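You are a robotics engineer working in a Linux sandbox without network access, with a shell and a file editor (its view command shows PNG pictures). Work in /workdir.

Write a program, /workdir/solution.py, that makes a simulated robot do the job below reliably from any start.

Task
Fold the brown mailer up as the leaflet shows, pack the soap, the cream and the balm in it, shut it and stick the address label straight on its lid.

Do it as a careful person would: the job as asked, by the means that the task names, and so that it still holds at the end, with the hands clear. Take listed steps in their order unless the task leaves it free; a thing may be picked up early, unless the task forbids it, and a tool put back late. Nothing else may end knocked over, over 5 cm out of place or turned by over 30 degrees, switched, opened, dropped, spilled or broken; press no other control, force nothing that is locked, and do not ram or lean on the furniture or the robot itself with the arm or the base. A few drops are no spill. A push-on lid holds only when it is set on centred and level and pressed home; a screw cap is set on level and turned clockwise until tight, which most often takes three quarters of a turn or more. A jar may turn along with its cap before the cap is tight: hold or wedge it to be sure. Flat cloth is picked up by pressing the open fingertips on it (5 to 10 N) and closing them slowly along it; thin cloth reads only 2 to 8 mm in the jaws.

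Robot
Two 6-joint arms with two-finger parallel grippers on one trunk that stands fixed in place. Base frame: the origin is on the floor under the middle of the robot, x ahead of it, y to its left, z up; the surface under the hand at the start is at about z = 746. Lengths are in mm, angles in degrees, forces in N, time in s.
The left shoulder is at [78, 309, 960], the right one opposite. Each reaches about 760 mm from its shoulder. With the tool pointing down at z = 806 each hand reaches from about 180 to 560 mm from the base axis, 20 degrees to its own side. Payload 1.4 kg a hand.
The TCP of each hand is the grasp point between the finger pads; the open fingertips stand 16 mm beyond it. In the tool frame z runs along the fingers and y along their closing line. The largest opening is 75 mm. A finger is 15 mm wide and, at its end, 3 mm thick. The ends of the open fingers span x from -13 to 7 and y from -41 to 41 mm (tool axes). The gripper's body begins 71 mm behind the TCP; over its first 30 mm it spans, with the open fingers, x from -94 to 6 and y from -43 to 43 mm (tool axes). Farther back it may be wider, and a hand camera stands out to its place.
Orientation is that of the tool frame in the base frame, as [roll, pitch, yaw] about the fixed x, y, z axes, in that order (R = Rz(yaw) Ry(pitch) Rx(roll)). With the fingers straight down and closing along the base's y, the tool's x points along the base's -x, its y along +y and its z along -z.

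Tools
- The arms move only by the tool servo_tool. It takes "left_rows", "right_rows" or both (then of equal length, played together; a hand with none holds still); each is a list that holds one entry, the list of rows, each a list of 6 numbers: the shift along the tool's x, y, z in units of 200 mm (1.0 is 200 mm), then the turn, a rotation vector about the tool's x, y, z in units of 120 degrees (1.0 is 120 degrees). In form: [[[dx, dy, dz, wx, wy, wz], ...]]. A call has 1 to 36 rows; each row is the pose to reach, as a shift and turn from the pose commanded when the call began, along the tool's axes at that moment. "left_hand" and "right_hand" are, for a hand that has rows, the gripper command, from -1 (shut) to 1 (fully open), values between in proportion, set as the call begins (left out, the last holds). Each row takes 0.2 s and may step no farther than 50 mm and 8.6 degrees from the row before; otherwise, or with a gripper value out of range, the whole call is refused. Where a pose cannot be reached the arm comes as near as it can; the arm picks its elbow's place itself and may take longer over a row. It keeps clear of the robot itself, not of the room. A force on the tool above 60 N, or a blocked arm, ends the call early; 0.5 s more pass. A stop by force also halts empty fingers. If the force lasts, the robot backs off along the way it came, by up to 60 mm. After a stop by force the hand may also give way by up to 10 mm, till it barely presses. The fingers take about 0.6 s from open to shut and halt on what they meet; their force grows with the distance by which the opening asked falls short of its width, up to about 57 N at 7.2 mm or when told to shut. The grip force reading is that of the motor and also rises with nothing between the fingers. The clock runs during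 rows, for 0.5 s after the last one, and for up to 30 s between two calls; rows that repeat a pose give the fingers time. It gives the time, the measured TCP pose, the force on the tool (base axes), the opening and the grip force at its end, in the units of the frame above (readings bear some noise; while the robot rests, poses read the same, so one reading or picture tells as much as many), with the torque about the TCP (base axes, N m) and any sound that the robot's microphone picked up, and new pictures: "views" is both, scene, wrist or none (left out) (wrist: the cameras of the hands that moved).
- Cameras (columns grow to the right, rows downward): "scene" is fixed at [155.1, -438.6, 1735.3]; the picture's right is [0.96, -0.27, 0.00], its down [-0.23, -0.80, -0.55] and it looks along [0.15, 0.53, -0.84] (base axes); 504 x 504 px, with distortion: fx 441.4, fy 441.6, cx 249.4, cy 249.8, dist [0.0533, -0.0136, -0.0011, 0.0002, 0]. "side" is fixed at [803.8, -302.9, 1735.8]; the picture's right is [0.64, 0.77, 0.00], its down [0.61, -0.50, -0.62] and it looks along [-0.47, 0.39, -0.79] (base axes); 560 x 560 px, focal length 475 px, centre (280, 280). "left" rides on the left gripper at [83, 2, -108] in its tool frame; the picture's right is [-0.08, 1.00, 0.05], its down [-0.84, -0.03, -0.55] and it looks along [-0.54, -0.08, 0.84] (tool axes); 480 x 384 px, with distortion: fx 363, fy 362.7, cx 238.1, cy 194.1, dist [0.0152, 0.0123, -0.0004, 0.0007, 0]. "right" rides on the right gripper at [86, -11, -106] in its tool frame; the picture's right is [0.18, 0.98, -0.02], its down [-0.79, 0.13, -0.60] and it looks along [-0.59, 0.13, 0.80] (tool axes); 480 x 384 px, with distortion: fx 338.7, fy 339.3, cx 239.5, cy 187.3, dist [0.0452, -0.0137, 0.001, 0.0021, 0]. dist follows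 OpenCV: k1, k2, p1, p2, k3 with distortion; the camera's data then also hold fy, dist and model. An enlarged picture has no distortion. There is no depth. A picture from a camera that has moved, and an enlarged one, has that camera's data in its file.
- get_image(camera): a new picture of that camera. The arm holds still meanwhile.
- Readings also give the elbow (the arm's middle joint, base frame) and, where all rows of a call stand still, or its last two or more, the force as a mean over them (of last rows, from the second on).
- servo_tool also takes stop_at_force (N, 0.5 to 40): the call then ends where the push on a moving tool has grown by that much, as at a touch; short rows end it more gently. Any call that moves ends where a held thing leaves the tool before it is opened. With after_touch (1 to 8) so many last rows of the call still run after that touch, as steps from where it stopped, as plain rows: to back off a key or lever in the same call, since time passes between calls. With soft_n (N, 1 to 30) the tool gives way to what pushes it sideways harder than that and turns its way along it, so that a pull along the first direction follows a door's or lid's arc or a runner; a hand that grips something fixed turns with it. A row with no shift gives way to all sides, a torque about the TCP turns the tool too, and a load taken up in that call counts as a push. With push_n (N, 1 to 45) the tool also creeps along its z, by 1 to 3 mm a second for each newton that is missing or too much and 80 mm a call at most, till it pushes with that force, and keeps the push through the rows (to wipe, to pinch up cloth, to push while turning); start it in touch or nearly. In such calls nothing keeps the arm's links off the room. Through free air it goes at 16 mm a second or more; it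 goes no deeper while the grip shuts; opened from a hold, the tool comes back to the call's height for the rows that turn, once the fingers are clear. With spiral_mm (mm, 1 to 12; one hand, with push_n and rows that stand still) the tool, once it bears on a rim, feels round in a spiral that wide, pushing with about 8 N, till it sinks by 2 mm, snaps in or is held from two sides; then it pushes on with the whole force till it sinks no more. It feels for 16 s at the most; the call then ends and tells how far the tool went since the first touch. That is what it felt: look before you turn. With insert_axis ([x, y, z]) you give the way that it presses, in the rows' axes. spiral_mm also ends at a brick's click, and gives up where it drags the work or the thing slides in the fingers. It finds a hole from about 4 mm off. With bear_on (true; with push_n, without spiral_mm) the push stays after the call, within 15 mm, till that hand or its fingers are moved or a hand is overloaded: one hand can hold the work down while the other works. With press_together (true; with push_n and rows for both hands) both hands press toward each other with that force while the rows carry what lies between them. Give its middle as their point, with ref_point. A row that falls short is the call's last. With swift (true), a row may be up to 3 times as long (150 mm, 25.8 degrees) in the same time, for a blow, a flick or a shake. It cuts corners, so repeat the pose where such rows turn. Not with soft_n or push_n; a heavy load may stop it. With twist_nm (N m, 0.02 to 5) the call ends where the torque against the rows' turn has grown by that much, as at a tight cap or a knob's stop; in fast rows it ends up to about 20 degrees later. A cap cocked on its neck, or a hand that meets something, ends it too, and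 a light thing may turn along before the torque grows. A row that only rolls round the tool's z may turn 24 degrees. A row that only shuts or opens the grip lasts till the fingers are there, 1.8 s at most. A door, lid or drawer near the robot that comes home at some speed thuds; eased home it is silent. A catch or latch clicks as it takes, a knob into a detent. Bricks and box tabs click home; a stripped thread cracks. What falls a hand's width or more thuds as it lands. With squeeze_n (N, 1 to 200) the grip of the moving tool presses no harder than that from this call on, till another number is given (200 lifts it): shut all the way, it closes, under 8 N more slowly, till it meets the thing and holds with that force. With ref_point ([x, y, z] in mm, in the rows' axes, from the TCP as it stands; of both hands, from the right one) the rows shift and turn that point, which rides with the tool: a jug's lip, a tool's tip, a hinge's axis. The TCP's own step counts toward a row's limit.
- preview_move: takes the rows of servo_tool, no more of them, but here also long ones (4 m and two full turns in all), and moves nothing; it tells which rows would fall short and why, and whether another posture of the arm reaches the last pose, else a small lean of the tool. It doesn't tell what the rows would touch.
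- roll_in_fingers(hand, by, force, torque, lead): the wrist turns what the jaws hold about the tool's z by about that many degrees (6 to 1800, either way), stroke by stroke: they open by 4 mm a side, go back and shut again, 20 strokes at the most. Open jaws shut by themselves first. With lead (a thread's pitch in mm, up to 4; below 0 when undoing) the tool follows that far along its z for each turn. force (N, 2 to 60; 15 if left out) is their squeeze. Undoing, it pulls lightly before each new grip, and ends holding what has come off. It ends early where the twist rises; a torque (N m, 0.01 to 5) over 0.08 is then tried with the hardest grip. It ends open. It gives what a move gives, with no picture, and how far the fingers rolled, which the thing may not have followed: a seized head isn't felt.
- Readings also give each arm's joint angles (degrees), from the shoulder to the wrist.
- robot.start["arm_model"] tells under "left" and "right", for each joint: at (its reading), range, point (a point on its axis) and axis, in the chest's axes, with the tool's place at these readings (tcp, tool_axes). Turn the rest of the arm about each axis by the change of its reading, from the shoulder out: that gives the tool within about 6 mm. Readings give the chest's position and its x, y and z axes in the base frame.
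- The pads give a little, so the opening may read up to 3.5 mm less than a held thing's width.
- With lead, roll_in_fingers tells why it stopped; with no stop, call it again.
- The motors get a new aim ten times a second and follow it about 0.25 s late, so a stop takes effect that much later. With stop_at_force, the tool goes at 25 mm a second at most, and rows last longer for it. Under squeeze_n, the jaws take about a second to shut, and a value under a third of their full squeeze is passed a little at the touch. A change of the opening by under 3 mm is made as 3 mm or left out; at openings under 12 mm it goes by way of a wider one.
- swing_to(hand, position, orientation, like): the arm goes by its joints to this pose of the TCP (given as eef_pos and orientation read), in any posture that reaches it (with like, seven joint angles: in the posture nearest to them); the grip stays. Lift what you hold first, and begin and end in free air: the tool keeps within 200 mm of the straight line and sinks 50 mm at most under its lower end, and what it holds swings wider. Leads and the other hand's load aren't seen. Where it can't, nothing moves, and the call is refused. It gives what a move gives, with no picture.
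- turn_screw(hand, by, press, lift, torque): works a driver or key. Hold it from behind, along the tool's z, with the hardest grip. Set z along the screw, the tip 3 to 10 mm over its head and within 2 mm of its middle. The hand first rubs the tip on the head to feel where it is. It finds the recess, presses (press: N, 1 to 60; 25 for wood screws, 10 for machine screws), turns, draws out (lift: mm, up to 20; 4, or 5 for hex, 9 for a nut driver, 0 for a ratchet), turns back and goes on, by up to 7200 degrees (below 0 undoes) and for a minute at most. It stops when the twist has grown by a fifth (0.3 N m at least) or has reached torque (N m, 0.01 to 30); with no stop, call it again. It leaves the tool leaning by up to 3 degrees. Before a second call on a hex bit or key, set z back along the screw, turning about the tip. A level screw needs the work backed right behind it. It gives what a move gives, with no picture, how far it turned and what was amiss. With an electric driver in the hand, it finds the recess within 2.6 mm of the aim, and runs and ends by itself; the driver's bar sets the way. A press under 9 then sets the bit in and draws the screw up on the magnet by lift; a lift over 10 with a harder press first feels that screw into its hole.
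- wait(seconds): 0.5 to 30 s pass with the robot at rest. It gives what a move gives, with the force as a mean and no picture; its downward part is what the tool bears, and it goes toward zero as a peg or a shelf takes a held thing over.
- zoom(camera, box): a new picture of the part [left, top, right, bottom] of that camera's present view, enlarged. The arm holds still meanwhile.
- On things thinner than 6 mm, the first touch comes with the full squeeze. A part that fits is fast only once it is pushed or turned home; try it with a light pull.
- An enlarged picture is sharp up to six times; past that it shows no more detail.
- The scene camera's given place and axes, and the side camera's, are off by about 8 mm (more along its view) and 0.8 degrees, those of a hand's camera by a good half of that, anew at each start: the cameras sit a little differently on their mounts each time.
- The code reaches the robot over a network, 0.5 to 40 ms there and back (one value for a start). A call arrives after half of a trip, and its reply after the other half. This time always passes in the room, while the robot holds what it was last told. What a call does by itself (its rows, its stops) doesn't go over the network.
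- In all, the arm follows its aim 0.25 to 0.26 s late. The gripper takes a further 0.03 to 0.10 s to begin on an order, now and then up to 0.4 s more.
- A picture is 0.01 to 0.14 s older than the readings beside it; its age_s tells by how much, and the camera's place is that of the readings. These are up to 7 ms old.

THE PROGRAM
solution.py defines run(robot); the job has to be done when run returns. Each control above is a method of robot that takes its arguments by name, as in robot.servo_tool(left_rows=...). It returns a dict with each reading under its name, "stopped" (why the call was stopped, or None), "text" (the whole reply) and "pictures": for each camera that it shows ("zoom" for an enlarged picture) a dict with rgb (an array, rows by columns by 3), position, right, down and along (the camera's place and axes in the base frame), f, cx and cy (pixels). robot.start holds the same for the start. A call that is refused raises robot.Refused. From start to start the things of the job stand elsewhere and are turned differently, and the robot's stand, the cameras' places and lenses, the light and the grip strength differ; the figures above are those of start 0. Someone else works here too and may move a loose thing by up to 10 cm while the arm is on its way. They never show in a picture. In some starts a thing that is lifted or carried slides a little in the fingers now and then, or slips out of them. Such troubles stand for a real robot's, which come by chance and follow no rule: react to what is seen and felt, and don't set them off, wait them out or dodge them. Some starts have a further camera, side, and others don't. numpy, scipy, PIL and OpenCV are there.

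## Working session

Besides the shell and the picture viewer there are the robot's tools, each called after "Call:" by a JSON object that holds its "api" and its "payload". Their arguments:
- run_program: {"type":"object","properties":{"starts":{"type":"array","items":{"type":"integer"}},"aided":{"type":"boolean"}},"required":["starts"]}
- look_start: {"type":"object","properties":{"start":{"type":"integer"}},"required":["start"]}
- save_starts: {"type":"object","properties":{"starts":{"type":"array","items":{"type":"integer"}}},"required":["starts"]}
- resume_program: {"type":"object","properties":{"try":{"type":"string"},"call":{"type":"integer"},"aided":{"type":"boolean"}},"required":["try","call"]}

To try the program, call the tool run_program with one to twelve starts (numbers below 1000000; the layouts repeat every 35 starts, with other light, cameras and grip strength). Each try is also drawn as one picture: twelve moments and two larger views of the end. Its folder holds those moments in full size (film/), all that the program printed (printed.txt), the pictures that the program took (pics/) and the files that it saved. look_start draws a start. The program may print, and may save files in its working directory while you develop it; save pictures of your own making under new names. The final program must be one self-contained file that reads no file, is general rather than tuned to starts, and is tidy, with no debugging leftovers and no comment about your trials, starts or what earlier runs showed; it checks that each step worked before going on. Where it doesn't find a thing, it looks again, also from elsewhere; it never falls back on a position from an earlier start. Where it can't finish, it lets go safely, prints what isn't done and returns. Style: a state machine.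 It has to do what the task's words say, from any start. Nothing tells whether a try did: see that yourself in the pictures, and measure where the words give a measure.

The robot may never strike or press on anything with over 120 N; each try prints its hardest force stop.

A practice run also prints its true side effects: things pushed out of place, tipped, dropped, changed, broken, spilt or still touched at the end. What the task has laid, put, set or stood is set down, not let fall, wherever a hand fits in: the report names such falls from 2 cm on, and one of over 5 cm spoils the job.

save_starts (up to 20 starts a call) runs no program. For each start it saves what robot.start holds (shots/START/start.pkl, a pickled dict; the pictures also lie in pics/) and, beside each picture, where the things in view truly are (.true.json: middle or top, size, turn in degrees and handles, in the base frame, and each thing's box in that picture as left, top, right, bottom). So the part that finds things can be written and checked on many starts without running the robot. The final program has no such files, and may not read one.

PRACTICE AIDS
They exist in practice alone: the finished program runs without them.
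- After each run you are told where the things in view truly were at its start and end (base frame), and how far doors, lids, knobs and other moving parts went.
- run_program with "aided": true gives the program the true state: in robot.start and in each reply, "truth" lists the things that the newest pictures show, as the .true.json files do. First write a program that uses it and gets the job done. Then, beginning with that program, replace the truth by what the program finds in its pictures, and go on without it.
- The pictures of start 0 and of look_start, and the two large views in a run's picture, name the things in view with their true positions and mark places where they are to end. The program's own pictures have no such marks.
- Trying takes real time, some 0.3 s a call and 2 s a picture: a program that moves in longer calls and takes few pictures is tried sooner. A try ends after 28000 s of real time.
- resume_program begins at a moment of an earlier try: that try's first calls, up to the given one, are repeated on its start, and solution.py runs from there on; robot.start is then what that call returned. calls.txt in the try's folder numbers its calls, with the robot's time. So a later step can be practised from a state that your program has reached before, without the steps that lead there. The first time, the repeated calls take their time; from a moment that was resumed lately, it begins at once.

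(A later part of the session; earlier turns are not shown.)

View /workdir/view/a.png

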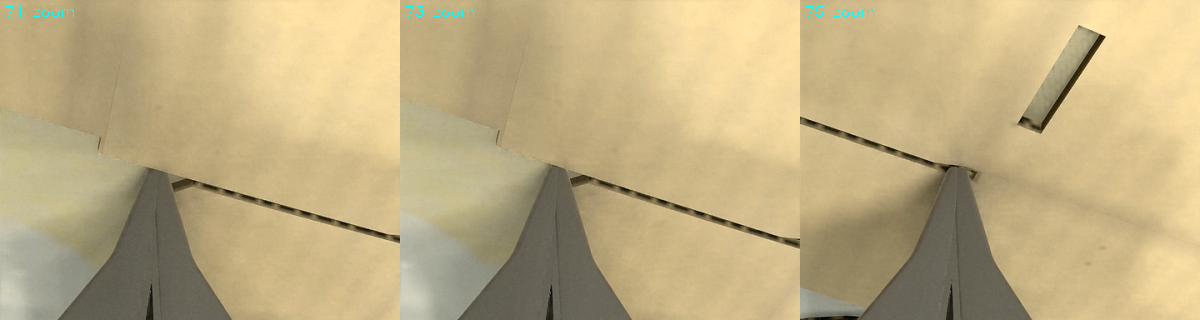

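```bash
cd /workdir
python3 - <<'EOF'
import sys; sys.path.insert(0,'tools')
from ed import *
sub('f_moves','2.0 * (nook[2] == 0)','1.7 * (nook[2] == 0)')
sub('f_moves','drags = [0.75 * unit(','drags = [unit(')
sub('f_moves','''            pushes[hand] = np.array([down * (drag - EZ) - 2.5 * s * p[:3, :3] @ unit(outward) for drag, p in zip(drags, stages)])
''','''            pushes[hand] = np.array([down * (drag - EZ) - (0.5 if down else 2.5) * s * p[:3, :3] @ unit(outward)
                                     for drag, p in zip(drags, stages)])
''')
sub('h_walls','''        steps = np.linspace(now, OVERBEND - 4, 1 + math.ceil((OVERBEND - now) / 25))
        stops = [self.behind("lid", (144, 72), {"back": a}, 9 * (a == now)) for a in steps]
        stops += [self.behind("lid", (128, 55), {"back": OVERBEND}), self.behind("back", (113, 35), {"back": OVERBEND + 4})]
        stops[-1].lean = 15
        poses = self.plan("left", stops)
        self.go("left", poses[0], 0)
        self.shove("left", poses, [-s.normal * 4 * min(1, (s.angles["back"] - now) / 90) for s in stops], 35)
''','''        steps = np.linspace(now, 118, 1 + math.ceil((118 - now) / 25))
        stops = [self.behind("lid", (144, 72), {"back": a}, 9 * (a == now)) for a in steps]
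        stops += [self.behind("back", point, {"back": a}) for point, a in (((126, 55), 124), ((110, 38), 129), ((110, 38), OVERBEND))]
        stops[-1].lean = 15
        poses = self.plan("left", stops)
        pushes = [-s.normal * 4 * min(1, (s.angles["back"] - now) / 90) for s in stops]
        for i in (-3, -2):
            pushes[i] += 2 * unit(stops[-2].point - stops[-4].point)
        self.go("left", poses[0], 0)
        self.shove("left", poses, pushes, 35)
''')
sub('h_walls','''[{"back": self.angles["back"]}, {"back": 91}], 2.5, 0.5, 0)
        self.angles["back"] = 88
''','''[{"back": self.angles["back"]}, {"back": 87}], 2.5, 0.5, 0)
        self.angles["back"] = 85
''')
sub('h_walls','''    def square_back(self, hand):
''','''    def square_back(self, hand):
        """Nearly upright, the back wall has its ear under the side flap's way and its lid behind it."""
''')
sub('n_job','''        if side == "left":
            self.square_back(side)
        self.look(side, "back", side + " inner")
        self.raise''','''        self.look(side, "back", side + " inner")
        self.raise''')
sub('n_job','''        self.take_front("right") if side == "left" else self.take_side("left")
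        if heading_of(self.place) > 8:
            self.carry(other(side), placed(max(self.place[0, 3], 405), self.place[1, 3] + 15, 0))
            self.look(side, "back", side + " inner")
''','''        self.take_front("right", [{"back": 88}]) if side == "left" else self.take_side("left")
        if self.angles["back"] < 82:
            self.square_back(side)
        if heading_of(self.place) > 8:
            self.carry(other(side), placed(max(self.place[0, 3], 405), self.place[1, 3] + 15, 0))
        self.look(side, "back", side + " inner")
''')
between('z_dev',"    last = DEV['calls']; k = 0","    p = job.W @ placed(*t['centre'][:2], t['yaw'] + 90, job.z0)\n    if t['tilt']","")
sub('z_dev',"d[[0, 1, 5]], k, len(seen),","d[[0, 1, 5]],")
EOF
tools/mm 0 1 3 7 12 28 2>&1 | tail -12 | cut -c1-170; python3 tools/mock.py 12 | grep -A1 "CHECKPOINT back" -A3| cut -c1-250; python3 tools/build.py exp/job.py
```

```text
 wing right : q[ 18 31 102 20 31 -53] margin 29 plate 216 table 92 mate 122 lid 1 boxes [37, 120, 157, 47, 26, 503]
0 [ 15. 400. 70.] -> label 
1 [ 2.2 400. -15. ] -> label 
 wing right : q[ 21 32 101 15 33 -48] margin 31 plate 216 table 92 mate 122 lid 1 boxes [37, 92, 146, 25, 20, 486]
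3 [ 26.4 380. 95. ] -> label 
7 [ 2.4 385. -15. ] -> label 
12 [ 1.7 430. -75. ] -> label 
 wing right : q[ 20 33 100 17 32 -50] margin 30 plate 222 table 92 mate 122 lid 2 boxes [37, 116, 229, 41, 28, 418]
28 [ 29.8 435. 95. ] -> label 
[78 119s] == CHECKPOINT back TRUE 
[78 119s] hold right -180/0/140 0.61
[80 126s] plan left ['81/77/-162', '81/77/-162', '74/66/-162', '69/55/-162', '65/44/-162', '64/33/-162', '60/11/-144'] [0.9 0.7 0.4 0.3 0.3 0.2 0.2]
[82 134s] back l at [18.5 38.  39.5] err [0. 0. 0.] F [ 0.   0.1 -0.3] w 2 TRUE 
```

Call:
{"api": "run_program", "payload": {"starts": [105,117,133], "aided": true}}

```text
start 105: the program ran to its end; ended at 817 s after 478 calls; force stops 0; side effects: none; picture: runs/072_start105/film.png
truly, at the start (base frame, mm): brown mailer middle [387.0, 97.0, 747.0], turned -80.0 degrees; soap middle [457.0, 540.0, 761.0], turned -94.0 degrees; brown mailer inside top [391.0, 98.0, 748.0], turned -80.0 degrees; cream middle [343.0, 519.0, 761.0], turned -121.0 degrees; balm middle [268.0, 531.0, 761.0], turned -90.0 degrees; address label middle [344.0, -276.0, 821.0], turned -88.0 degrees; label feeder middle [370.0, -275.0, 783.0], turned -88.0 degrees; teal t-shirt middle [353.0, -516.0, 782.0], its own corners (two of the hem, then the upper outer ends) [[357.0, -595.0, 747.0], [341.0, -522.0, 747.0], [442.0, -460.0, 747.0], [274.0, -575.0, 747.0]], the middle of its top edge [360.0, -431.0, 750.0], 19% lying open; brown mailer left inner wall middle [351.0, 293.0, 747.0], turned to 0.0 degrees (shut 90.0, open 0.0); brown mailer left wall top middle [357.0, 260.0, 747.0], turned to 0.0 degrees (shut 90.0, open 0.0); brown mailer left front ear middle [280.0, 200.0, 747.0], turned to -0.0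 degrees (shut 90.0, open 0.0); brown mailer left outer wall middle [364.0, 225.0, 747.0], turned to -0.0 degrees (shut 90.0, open 0.0); order board middle [351.0, 542.0, 749.0], turned -92.0 degrees; brown mailer left back ear middle [451.0, 231.0, 747.0], turned to 0.0 degrees (shut 90.0, open 0.0); left drawer of the table middle [328.0, 381.0, 651.0], slid to 40.7 (shut 0.0, open 310.0); washcloth middle [559.0, -463.0, 767.0], its own corners [[551.0, -512.0, 748.0], [616.0, -420.0, 748.0], [523.0, -445.0, 785.0], [470.0, -539.0, 748.0]], 28% lying open
truly, at the end (base frame, mm): brown mailer middle [407.0, -12.0, 747.0], turned -98.0 degrees; soap middle [395.0, -3.0, 777.0], turned 78.0 degrees; brown mailer inside top [411.0, -13.0, 748.0], turned -98.0 degrees; cream middle [421.0, -10.0, 758.0], turned 82.0 degrees; balm middle [379.0, -2.0, 758.0], turned 81.0 degrees; address label middle [344.0, -276.0, 821.0], turned -88.0 degrees; brown mailer left front ear middle [389.0, 86.0, 777.0], turned to 89.5 degrees (shut 90.0, open 0.0); brown mailer left wall top middle [421.0, 82.0, 811.0], turned to 78.7 degrees (shut 90.0, open 0.0); brown mailer left outer wall middle [421.0, 85.0, 779.0], turned to 89.7 degrees (shut 90.0, open 0.0); brown mailer left inner wall middle [420.0, 78.0, 780.0], turned to 100.5 degrees (shut 90.0, open 0.0); brown mailer left lid wing middle [430.0, 72.0, 848.0], turned to 91.5 degrees (shut 90.0, open 0.0); brown mailer left back ear middle [452.0, 78.0, 777.0], turned to 89.5 degrees (shut 90.0, open 0.0); brown mailer front wall middle [351.0, -4.0, 778.0], turned to 89.6 degrees (shut 90.0, open 0.0); brown mailer lid middle [439.0, -16.0, 859.0], turned to 28.8 degrees (shut 90.0, open 0.0); brown mailer tuck flap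 middle [385.0, -9.0, 903.0], turned to 68.8 degrees (shut 90.0, open 0.0); brown mailer back wall middle [464.0, -20.0, 779.0], turned to 89.3 degrees (shut 90.0, open 0.0)
truly, parts that move: brown mailer left inner wall turns from 90 (shut) to 0 (open) degrees: 0 at the start, -0.6 to 109.3 on the way, 100.5 at the end; brown mailer left wall top turns from 90 (shut) to 0 (open) degrees: 0 at the start, -0.7 to 85.8 on the way, 78.7 at the end; brown mailer left front ear turns from 90 (shut) to 0 (open) degrees: -0 at the start, -24.6 to 165.1 on the way, 89.5 at the end; brown mailer left outer wall turns from 90 (shut) to 0 (open) degrees: -0 at the start, -0 to 90.6 on the way, 89.7 at the end; brown mailer left back ear turns from 90 (shut) to 0 (open) degrees: 0 at the start, -36.6 to 156.1 on the way, 89.5 at the end; left drawer of the table slides from 0 (shut) to 310 (open) mm: 40.7 at the start, 40.7 to 40.7 on the way, 40.7 at the end; brown mailer right inner wall turns from 90 (shut) to 0 (open) degrees: 0 at the start, 0 to 110.7 on the way, 92.6 at the end; brown mailer right front ear turns from 90 (shut) to 0 (open) degrees: -0 at the start, -24.6 to 165.8 on the way, 89.5 at the end
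lid: a move of the right and left hand ended early
lid: the side wall is not in the fingers

start 117: the program ran to its end; ended at 479 s after 298 calls; force stops 0; side effects: order front is still touched; order left side is still touched; order left inner is still touched; order right front ear is still touched; picture: runs/072_start117/film.png
truly, at the start (base frame, mm): brown mailer middle [456.0, -34.0, 748.0], turned -69.0 degrees; soap middle [529.0, 409.0, 762.0], turned 45.0 degrees; brown mailer inside top [459.0, -32.0, 749.0], turned -69.0 degrees; cream middle [531.0, 306.0, 761.0], turned 13.0 degrees; balm middle [562.0, 228.0, 762.0], turned 23.0 degrees; address label middle [506.0, -427.0, 822.0], turned -80.0 degrees; brown mailer front wall middle [374.0, -65.0, 748.0], turned to 0.0 degrees (shut 90.0, open 0.0); brown mailer right front ear middle [417.0, -176.0, 748.0], turned to -0.0 degrees (shut 90.0, open 0.0); brown mailer left front ear middle [332.0, 48.0, 748.0], turned to -0.0 degrees (shut 90.0, open 0.0); brown mailer right outer wall middle [501.0, -155.0, 748.0], turned to -0.0 degrees (shut 90.0, open 0.0); brown mailer right wall top middle [514.0, -188.0, 748.0], turned to 0.0 degrees (shut 90.0, open 0.0); brown mailer left outer wall middle [410.0, 88.0, 748.0], turned to -0.0 degrees (shut 90.0, open 0.0); brown mailer right inner wall middle [526.0, -220.0, 748.0], turned to 0.0 degrees (shut 90.0, open 0.0); brown mailer back wall middle [538.0, -3.0, 748.0], turned to -0.0 degrees (shut 90.0, open 0.0); brown mailer left wall top middle [397.0, 121.0, 748.0], turned to 0.0 degrees (shut 90.0, open 0.0); brown mailer right back ear middle [579.0, -115.0, 748.0], turned to 0.0 degrees (shut 90.0, open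 0.0)
truly, at the end (base frame, mm): brown mailer middle [435.0, -75.0, 748.0], turned -88.0 degrees; soap middle [529.0, 409.0, 762.0], turned 45.0 degrees; brown mailer inside top [439.0, -74.0, 749.0], turned -88.0 degrees; cream middle [531.0, 306.0, 761.0], turned 13.0 degrees; balm middle [562.0, 228.0, 762.0], turned 23.0 degrees; address label middle [506.0, -427.0, 822.0], turned -80.0 degrees; brown mailer left outer wall middle [431.0, 24.0, 780.0], turned to 89.8 degrees (shut 90.0, open 0.0); brown mailer left inner wall middle [432.0, 17.0, 780.0], turned to 89.3 degrees (shut 90.0, open 0.0); brown mailer left back ear middle [464.0, 22.0, 779.0], turned to 89.5 degrees (shut 90.0, open 0.0); brown mailer left wall top middle [431.0, 20.0, 811.0], turned to 91.3 degrees (shut 90.0, open 0.0); brown mailer left front ear middle [400.0, 19.0, 778.0], turned to 89.5 degrees (shut 90.0, open 0.0); brown mailer front wall middle [379.0, -77.0, 779.0], turned to 89.8 degrees (shut 90.0, open 0.0); brown mailer right front ear middle [380.0, -197.0, 778.0], turned to -6.7 degrees (shut 90.0, open 0.0); brown mailer back wall middle [493.0, -72.0, 780.0], turned to 88.1 degrees (shut 90.0, open 0.0); brown mailer left lid wing middle [490.0, 38.0, 866.0], turned to 1.3 degrees (shut 90.0, open 0.0); brown mailer right outer wall middle [440.0, -204.0, 748.0], turned to 0.6 degrees (shut 90.0, open 0.0)
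truly, parts that move: brown mailer front wall turns from 90 (shut) to 0 (open) degrees: 0 at the start, 0 to 148.9 on the way, 89.8 at the end; brown mailer right front ear turns from 90 (shut) to 0 (open) degrees: -0 at the start, -28.6 to 0.8 on the way, -6.7 at the end; brown mailer left front ear turns from 90 (shut) to 0 (open) degrees: -0 at the start, -28.6 to 162.3 on the way, 89.5 at the end; brown mailer right outer wall turns from 90 (shut) to 0 (open) degrees: -0 at the start, -0 to 3.6 on the way, 0.6 at the end; brown mailer right wall top turns from 90 (shut) to 0 (open) degrees: 0 at the start, 0 to 1.5 on the way, 1.2 at the end; brown mailer left outer wall turns from 90 (shut) to 0 (open) degrees: -0 at the start, -0 to 90.6 on the way, 89.8 at the end; brown mailer right inner wall turns from 90 (shut) to 0 (open) degrees: 0 at the start, -0.1 to 1.2 on the way, 1.2 at the end; brown mailer back wall turns from 90 (shut) to 0 (open) degrees: -0 at the start, -0.4 to 151.5 on the way, 88.1 at the end
roll left: the tabs of the left wall did not click home
roll left: the tabs of the left wall did not click home

start 133: the program ran to its end; ended at 551 s after 333 calls; force stops 0; side effects: order front is still touched; order left back ear is still touched; picture: runs/072_start133/film.png
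truly, at the start (base frame, mm): brown mailer middle [464.0, 63.0, 748.0], turned -107.0 degrees; soap middle [465.0, 480.0, 761.0], turned -60.0 degrees; brown mailer inside top [468.0, 62.0, 749.0], turned -107.0 degrees; cream middle [482.0, 564.0, 761.0], turned 116.0 degrees; balm middle [537.0, 580.0, 760.0], turned 93.0 degrees; address label middle [467.0, -269.0, 821.0], turned -47.0 degrees; teal t-shirt middle [431.0, -494.0, 783.0], its own corners (two of the hem, then the upper outer ends) [[434.0, -573.0, 748.0], [419.0, -500.0, 747.0], [522.0, -440.0, 747.0], [351.0, -551.0, 747.0]], the middle of its top edge [440.0, -409.0, 751.0], 19% lying open; label feeder middle [486.0, -252.0, 784.0], turned -47.0 degrees; brown mailer right inner wall middle [405.0, -127.0, 748.0], turned to 0.0 degrees (shut 90.0, open 0.0); brown mailer right wall top middle [415.0, -95.0, 748.0], turned to 0.0 degrees (shut 90.0, open 0.0); right drawer of the table middle [461.0, -195.0, 651.0], slid to 32.1 (shut 0.0, open 310.0); washcloth middle [638.0, -445.0, 768.0], its own corners [[629.0, -493.0, 749.0], [696.0, -402.0, 749.0], [602.0, -426.0, 785.0], [548.0, -519.0, 749.0]], 28% lying open; order board middle [500.0, 546.0, 749.0], turned 143.0 degrees; brown mailer right outer wall middle [425.0, -61.0, 748.0], turned to -0.0 degrees (shut 90.0, open 0.0); brown mailer right front ear middle [346.0, -26.0, 748.0], turned to -0.0 degrees (shut 90.0, open 0.0); brown mailer right back ear middle [511.0, -77.0, 748.0], turned to 0.0 degrees (shut 90.0, open 0.0)
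truly, at the end (base frame, mm): brown mailer middle [429.0, 112.0, 748.0], turned -87.0 degrees; soap middle [465.0, 480.0, 761.0], turned -60.0 degrees; brown mailer inside top [433.0, 112.0, 749.0], turned -87.0 degrees; cream middle [482.0, 564.0, 761.0], turned 116.0 degrees; balm middle [537.0, 580.0, 760.0], turned 93.0 degrees; address label middle [467.0, -269.0, 821.0], turned -47.0 degrees; brown mailer left back ear middle [456.0, 208.0, 779.0], turned to 88.8 degrees (shut 90.0, open 0.0); brown mailer left outer wall middle [423.0, 241.0, 748.0], turned to 0.3 degrees (shut 90.0, open 0.0); brown mailer left front ear middle [394.0, 205.0, 777.0], turned to 89.3 degrees (shut 90.0, open 0.0); brown mailer front wall middle [374.0, 109.0, 779.0], turned to 91.7 degrees (shut 90.0, open 0.0); brown mailer left wall top middle [421.0, 276.0, 749.0], turned to 9.1 degrees (shut 90.0, open 0.0); brown mailer right front ear middle [374.0, -11.0, 778.0], turned to -13.4 degrees (shut 90.0, open 0.0); brown mailer left inner wall middle [419.0, 308.0, 760.0], turned to 10.8 degrees (shut 90.0, open 0.0); brown mailer back wall middle [486.0, 114.0, 780.0], turned to 89.1 degrees (shut 90.0, open 0.0); brown mailer left lid wing middle [476.0, 224.0, 867.0], turned to 13.6 degrees (shut 90.0, open 0.0); brown mailer right outer wall middle [436.0, -18.0, 748.0], turned to 0.3 degrees (shut 90.0, open 0.0)
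truly, parts that move: brown mailer right inner wall turns from 90 (shut) to 0 (open) degrees: 0 at the start, 0 to 0.5 on the way, 0.4 at the end; brown mailer right wall top turns from 90 (shut) to 0 (open) degrees: 0 at the start, -0.5 to 0.5 on the way, 0.4 at the end; right drawer of the table slides from 0 (shut) to 310 (open) mm: 32.1 at the start, 32.1 to 32.1 on the way, 32.1 at the end; brown mailer right outer wall turns from 90 (shut) to 0 (open) degrees: -0 at the start, -0.3 to 5.1 on the way, 0.3 at the end; brown mailer right front ear turns from 90 (shut) to 0 (open) degrees: -0 at the start, -29.3 to 0.5 on the way, -13.4 at the end; brown mailer right back ear turns from 90 (shut) to 0 (open) degrees: 0 at the start, -57.7 to 0.1 on the way, -27.6 at the end; brown mailer left front ear turns from 90 (shut) to 0 (open) degrees: -0 at the start, -29.3 to 164.9 on the way, 89.3 at the end; left drawer of the table slides from 0 (shut) to 310 (open) mm: 0 at the start, 0 to 0 on the way, 0 at the end
align: the blank does not slide to its place
roll left: the tabs of the left wall did not click home
```

```bash
cd /workdir; tools/nn 072_start117 'flap up' 24 150 | sed 's/at \[[^]]*\]//'; echo; tools/nn 072_start133 'CHECKPOINT flap' 12 170| sed 's/at \[[^]]*\]//'; echo; tools/nn 072_start105 'CHECKPOINT lid' 8 250| sed 's/at \[[^]]*\]//'; grep look runs/072_start133/notes.txt | head -8 | cut -c1-50 | paste - - - -
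```

```text
221 flap up l  err [2. 2.4 1.7] F [-3. 2.8 2.1] w 30.4 Linner=18 Louter=91 Ltop=59
223 flap eased l  err [0.4 0.3 0.] F [-2.5 -0.8 1.] w 30.4 Linner=6 Louter=37 Ltop=29
229 look [-0.5 1.2 -0.] {}
229 == roll left Rback ear=-18
231 lid l  err [-1.7 -0.6 -2.] F [3.6 -0.1 -0.5] w 0.0 back=87
233 lid l  err [-0.5 0.2 -0.6] F [-7.4 -0.1 0.6] w 0.0 
238 look [-0.5 1.2 -0.] {}
240 over l  err [-12.4 7.2 -13.1] F [-0.5 -0.6 4.9] w 61.9 Linner=29 Louter=90 Ltop=99
241 pinch l  err [-4.2 1.3 -4.6] F [-1.6 1. 2.4] w 51.9 Lback ear=94 Linner=27 box[436, -74, 748] yaw4
242 pinch l  err [-2.4 0.9 1.1] F [0.8 -1.2 3.9] w 33.7 Lfront ear=95 Linner=47 box[436, -74, 748] yaw3
243 pinch l  err [-1.6 -0.8 6.1] F [-4.1 2.6 7.8] w 22.3 Linner=64 Ltop=96 box[436, -75, 748] yaw3
244 shut l  err [1.3 -5.9 12.9] F [-4.1 4.2 7.9] w 18.9 Linner=78 Ltop=86 box[438, -75, 748] yaw3
245 open l  err [2.2 -7.2 12.] F [-2.2 1. 4.6] w 23.8 Lback ear=90 Lfront ear=89 Linner=70 Louter=89 Ltop=91 box[438, -75, 748] yaw
246 shut l  err [2.7 -6. 11.7] F [-4.4 3.7 7.1] w 18.4 Linner=83 Ltop=83 box[438, -76, 748] yaw2
247 open l  err [4. -5.9 6.5] F [-2.3 1. 3.3] w 24.8 Linner=74 Ltop=89 box[438, -75, 748] yaw2
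248 shut l  err [3.5 -5.6 6.3] F [-3.9 3.9 5.9] w 18.4 Linner=88 Ltop=79 box[438, -75, 748] yaw3
249 open l  err [3.6 -6.5 6.2] F [-0.7 -0.2 1.8] w 24.3 Linner=82 Ltop=82 box[437, -75, 748] yaw3
250 shut l  err [3.4 -5.2 6.3] F [-3.7 3.8 5.6] w 16.3 Lfront ear=91 Linner=95 Ltop=75
251 open l  err [3.5 -5. 4.9] F [-0.8 0.4 2.2] w 24.3 Lfront ear=89 Linner=86 Ltop=80
252 FAILURE the tabs of the left wall did not click home ['state_roll', 'roll_flap']
266 == roll left Rfront ear=-9 box[437, -73, 748] yaw3
268 took r  err [-1.4 1.3 -0.1] F [0.3 0.2 0.8] w 2.4 Linner=99 Rfront ear=-7 box[435, -74, 748] yaw3
270 !! {'heard': 'click, click'}
274 look [0.8 1.1 -0.2] {Ltop: 80}

275 == flap left 
280 took r  err [-1.2 1.9 -2.1] F [-0.4 -0.5 0.3] w 2.6 box[437, 102, 748] yaw20 front=91 lid=1
286 look [0.9 0. -1.] {}
288 heeled r  err [-1.8 -0.8 -6.1] F [0.5 0.9 -0.4] w 2.6 box[437, 92, 752] yaw20 tilt3 front=88
290 under l  err [-1.1 -0.2 -0.8] F [0.4 0.8 -0.1] w 49.9 box[437, 96, 748] yaw20 front=91
291 flap up l  err [-2.8 3.4 -5.8] F [-1.3 0.6 1.2] w 29.9 
293 flap eased l  err [-1.9 -0.7 -2.2] F [-3.4 -1.5 0.8] w 29.9 
299 look [-0.5 0.1 -0.6] {}
299 == roll left 
301 lid l  err [-1.9 -0.4 -0.6] F [6.9 1.8 -1.1] w 0.0 back=88
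303 lid l  err [0. 0.2 -2.2] F [-3. -0.8 0.2] w 0.0 
309 look [-1.3 3. 0.8] {Lwing: 14}

448 == lid lid=1
450 guide [-1. -0.6 1.1] r  err [6.4 0.2 -0.6] F [5. 1.9 1.9] w 46.8 lid=3 tuck flap=61
451 guide [-1.9 -0.8 1.5] r  err [7.6 -0.1 3.2] F [3.8 0.6 3.] w 46.8 tuck flap=67
452 guide [-2.5 -1.2 2.2] r  err [4.1 -0.1 4.1] F [4.5 1.3 4.4] w 46.8 tuck flap=77
457 swing 88 7 [0. 0. 0.] 1.4 r  err [-4.3 1.7 3.2] F [3.8 1.8 6.4] w 46.8 Ltop=78 box[394, 37, 747] yaw-21 lid=9 tuck flap=80
458 swing 97 10 [0.4 -0.6 0.5] 1.0 r  err [-1.4 0.8 3.1] F [1.7 2.1 3.8] w 46.8 tuck flap=94
459 swing 100 16 [0.7 -0.3 -0.5] 0.8 r  err [2.8 0.8 1.6] F [2.9 2.1 3.4] w 47.1 lid=12 tuck flap=106
460 swing 100 24 [0.4 -0.5 -0.5] 0.4 r  err [8.2 2.3 3.8] F [-0.3 -0.6 3.2] w 47.1 lid=16 tuck flap=110
[72 111s] look [ 0. -0. -0.] {}	[87 134s] look [ 23. -31. -18.] {}	[102 156s] look [ 23. -28. -19.] {}	[117 179s] look [ 23. -25. -19.] {}
[138 208s] look [ 24. -23. -20.] {}	[153 234s] look [ 23. -20. -19.] {}	[168 256s] look [ 3. -2. -2.] {}	[201 319s] look [-9.5  6.5 -1. ] {Router: 4, Loute
```

```bash
cd /workdir && cat > tools/looks.py <<'EOF'
"""logged looks: prior angles, truth and pictures"""
import sys; sys.path.insert(0,'/workdir/tools')
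from data import *
def truth_angles(e):
    DEV['truth']=e['reply'].get('truth'); return true_angles()
def looks(run):
    L=load(run); job=job_of(run,1 if len(glob.glob(f'/workdir/runs/{run}/ck_*'))>1 else 0); out=[]
    for i,e in enumerate(L):
        if 'look' not in e: continue
        prior,seen,p,first,hand,panels=e['look']
        es=[x for x in L[max(0,i-20):i+1] if x['n']>=first and x['reply'].get('pictures')]
        out.append(dict(n=e['n'],prior={**dict.fromkeys(PANELS,0.),**prior},seen=seen,place=p,guess=es[0]['place'],hand=hand,panels=panels,es=es,extra=e.get('extra'),job=job,run=run))
    return out
def views_of(k):
    vs={}
    for e in k['es']:
        c,v=view_of(k['job'],e); vs[c]=v
    return vs
EOF
cat > /tmp/t.py <<'EOF'
import sys; sys.path.insert(0,'/workdir/tools')
from looks import *
K=looks('072_start105'); print([(i,k['n'],' '.join(k['extra'][3])) for i,k in enumerate(K)])
K2=looks('072_start117')
rows=[]
for k in (K[6],K2[8],K[-5]):
    vs=views_of(k); ims=[cv2.resize(v.rgb,(round(v.rgb.shape[1]*330/v.rgb.shape[0]),330),interpolation=cv2.INTER_AREA) for v in vs.values()]
    r=np.hstack(ims); rows.append(np.pad(r,((0,0),(0,1490-r.shape[1]),(0,0)))); print(list(vs),[v.rgb.shape for v in vs.values()])
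cv2.imwrite('view/a.png',np.vstack(rows)[...,::-1])
EOF
python3 /tmp/t.py
```

```text
[(0, 74, 'align'), (1, 88, 'align'), (2, 124, 'tip'), (3, 139, 'prop'), (4, 160, 'back'), (5, 180, 'front'), (6, 189, 'ear left back'), (7, 198, 'ear left front'), (8, 208, 'flap left'), (9, 221, 'flap left'), (10, 231, 'roll left'), (11, 251, 'roll left'), (12, 260, 'ear right back'), (13, 269, 'ear right front'), (14, 274, 'flap right'), (15, 287, 'flap right'), (16, 292, 'roll right'), (17, 319, 'turn'), (18, 333, 'pack cream'), (19, 347, 'pack balm'), (20, 365, 'pack soap'), (21, 374, 'face'), (22, 386, 'wing left'), (23, 398, 'wing left'), (24, 412, 'wing right'), (25, 424, 'wing right'), (26, 436, 'wing right'), (27, 448, 'tuck')]
['left', 'scene', 'side', 'right'] [(384, 480, 3), (504, 504, 3), (560, 560, 3), (384, 480, 3)]
['left', 'scene', 'side', 'right'] [(384, 480, 3), (504, 504, 3), (560, 560, 3), (384, 480, 3)]
['left', 'scene', 'side', 'right'] [(384, 480, 3), (504, 504, 3), (560, 560, 3), (384, 480, 3)]
```

View /workdir/view/a.png

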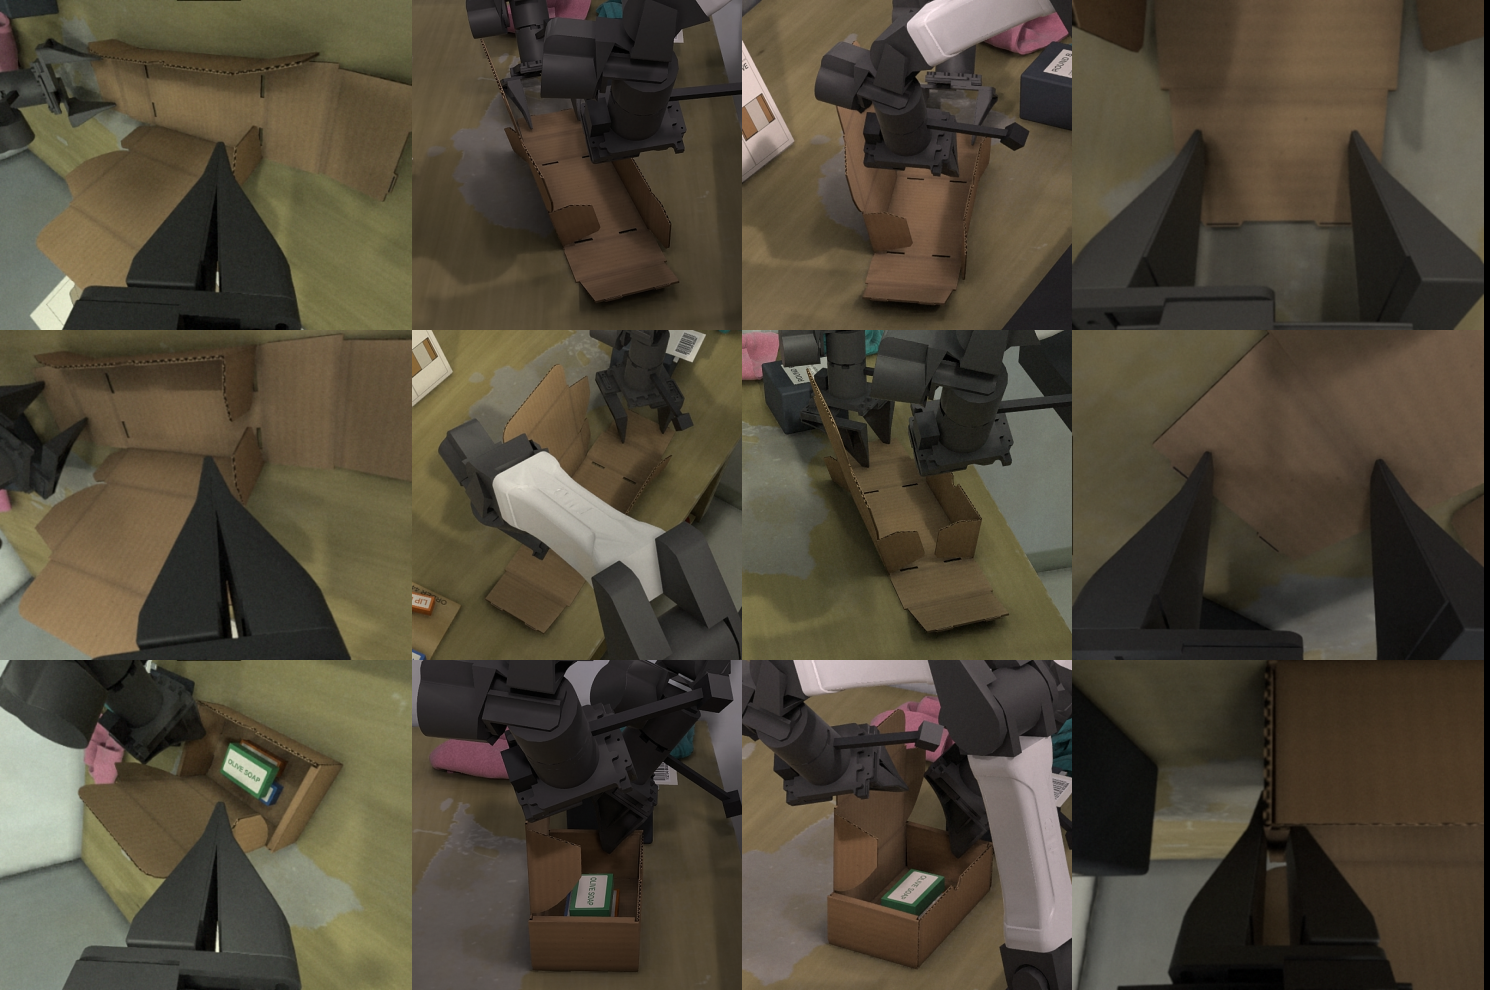

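```bash
cd /workdir && sed -n 1,75p src/a_kin.py | grep -v '^$' | head -64; cat tools/build.py | head -30
```

```text
import math
import re
from collections import Counter, namedtuple
import cv2
import numpy as np
from scipy import ndimage
from scipy.optimize import least_squares
from scipy.spatial.transform import Rotation
HANDS = ("left", "right")
JOINTS = [0, 1, 3, 4, 5, 6]
EX, EY, EZ = np.eye(3)
DOWN = np.diag([-1.0, 1.0, -1.0])
# ---------------------------------------------------------------- geometry
def vec(*a):
    return np.array(a, float)
def unit(v):
    return v / np.linalg.norm(v, axis=-1, keepdims=True)
def rot(axis, deg):
    x, y, z = axis
    k = np.array([[0, -z, y], [z, 0, -x], [-y, x, 0]], float)
    a = math.radians(deg)
    return np.eye(3) + math.sin(a) * k + (1 - math.cos(a)) * (k @ k)
def rotvec(w):
    n = math.sqrt(w[0] ** 2 + w[1] ** 2 + w[2] ** 2)
    return rot(np.asarray(w) / n, n) if n > 1e-12 else np.eye(3)
def logrot(r):
    return Rotation.from_matrix(r).as_rotvec(degrees=True)
def frame(r=None, p=None):
    t = np.eye(4)
    if r is not None:
        t[:3, :3] = r
    if p is not None:
        t[:3, 3] = p
    return t
def inv(t):
    return frame(t[:3, :3].T, -t[:3, :3].T @ t[:3, 3])
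def apply(t, pts):
    return np.asarray(pts, float) @ t[:3, :3].T + t[:3, 3]
def hinge(point, axis, deg):
    r = rot(axis, deg)
    return frame(r, point - r @ point)
def wrap(deg, period=360.0):
    return (deg + period / 2) % period - period / 2
def polar(length, angle):
    return length * vec(math.cos(math.radians(angle)), math.sin(math.radians(angle)))
def heading_of(pose):
    return math.degrees(math.atan2(pose[1, 0], pose[0, 0]))
"""build.py exp/NAME.py [checkpoint.pkl] -> solution.py (development build)"""
import sys,glob,base64,zlib
parts=[open(f).read() for f in sorted(glob.glob('/workdir/src/[a-z]_*.py'))]
s='\n'.join(l for p in parts for l in p.split('\n') if not l.endswith('# DEV'))
ck=base64.b64encode(zlib.compress(open(sys.argv[2],'rb').read())).decode() if len(sys.argv)>2 else ''
s+='\nCHECKPOINT = %r\n'%ck+open(sys.argv[1]).read()
compile(s,'solution.py','exec')
open('/workdir/solution.py','w').write(s)
```

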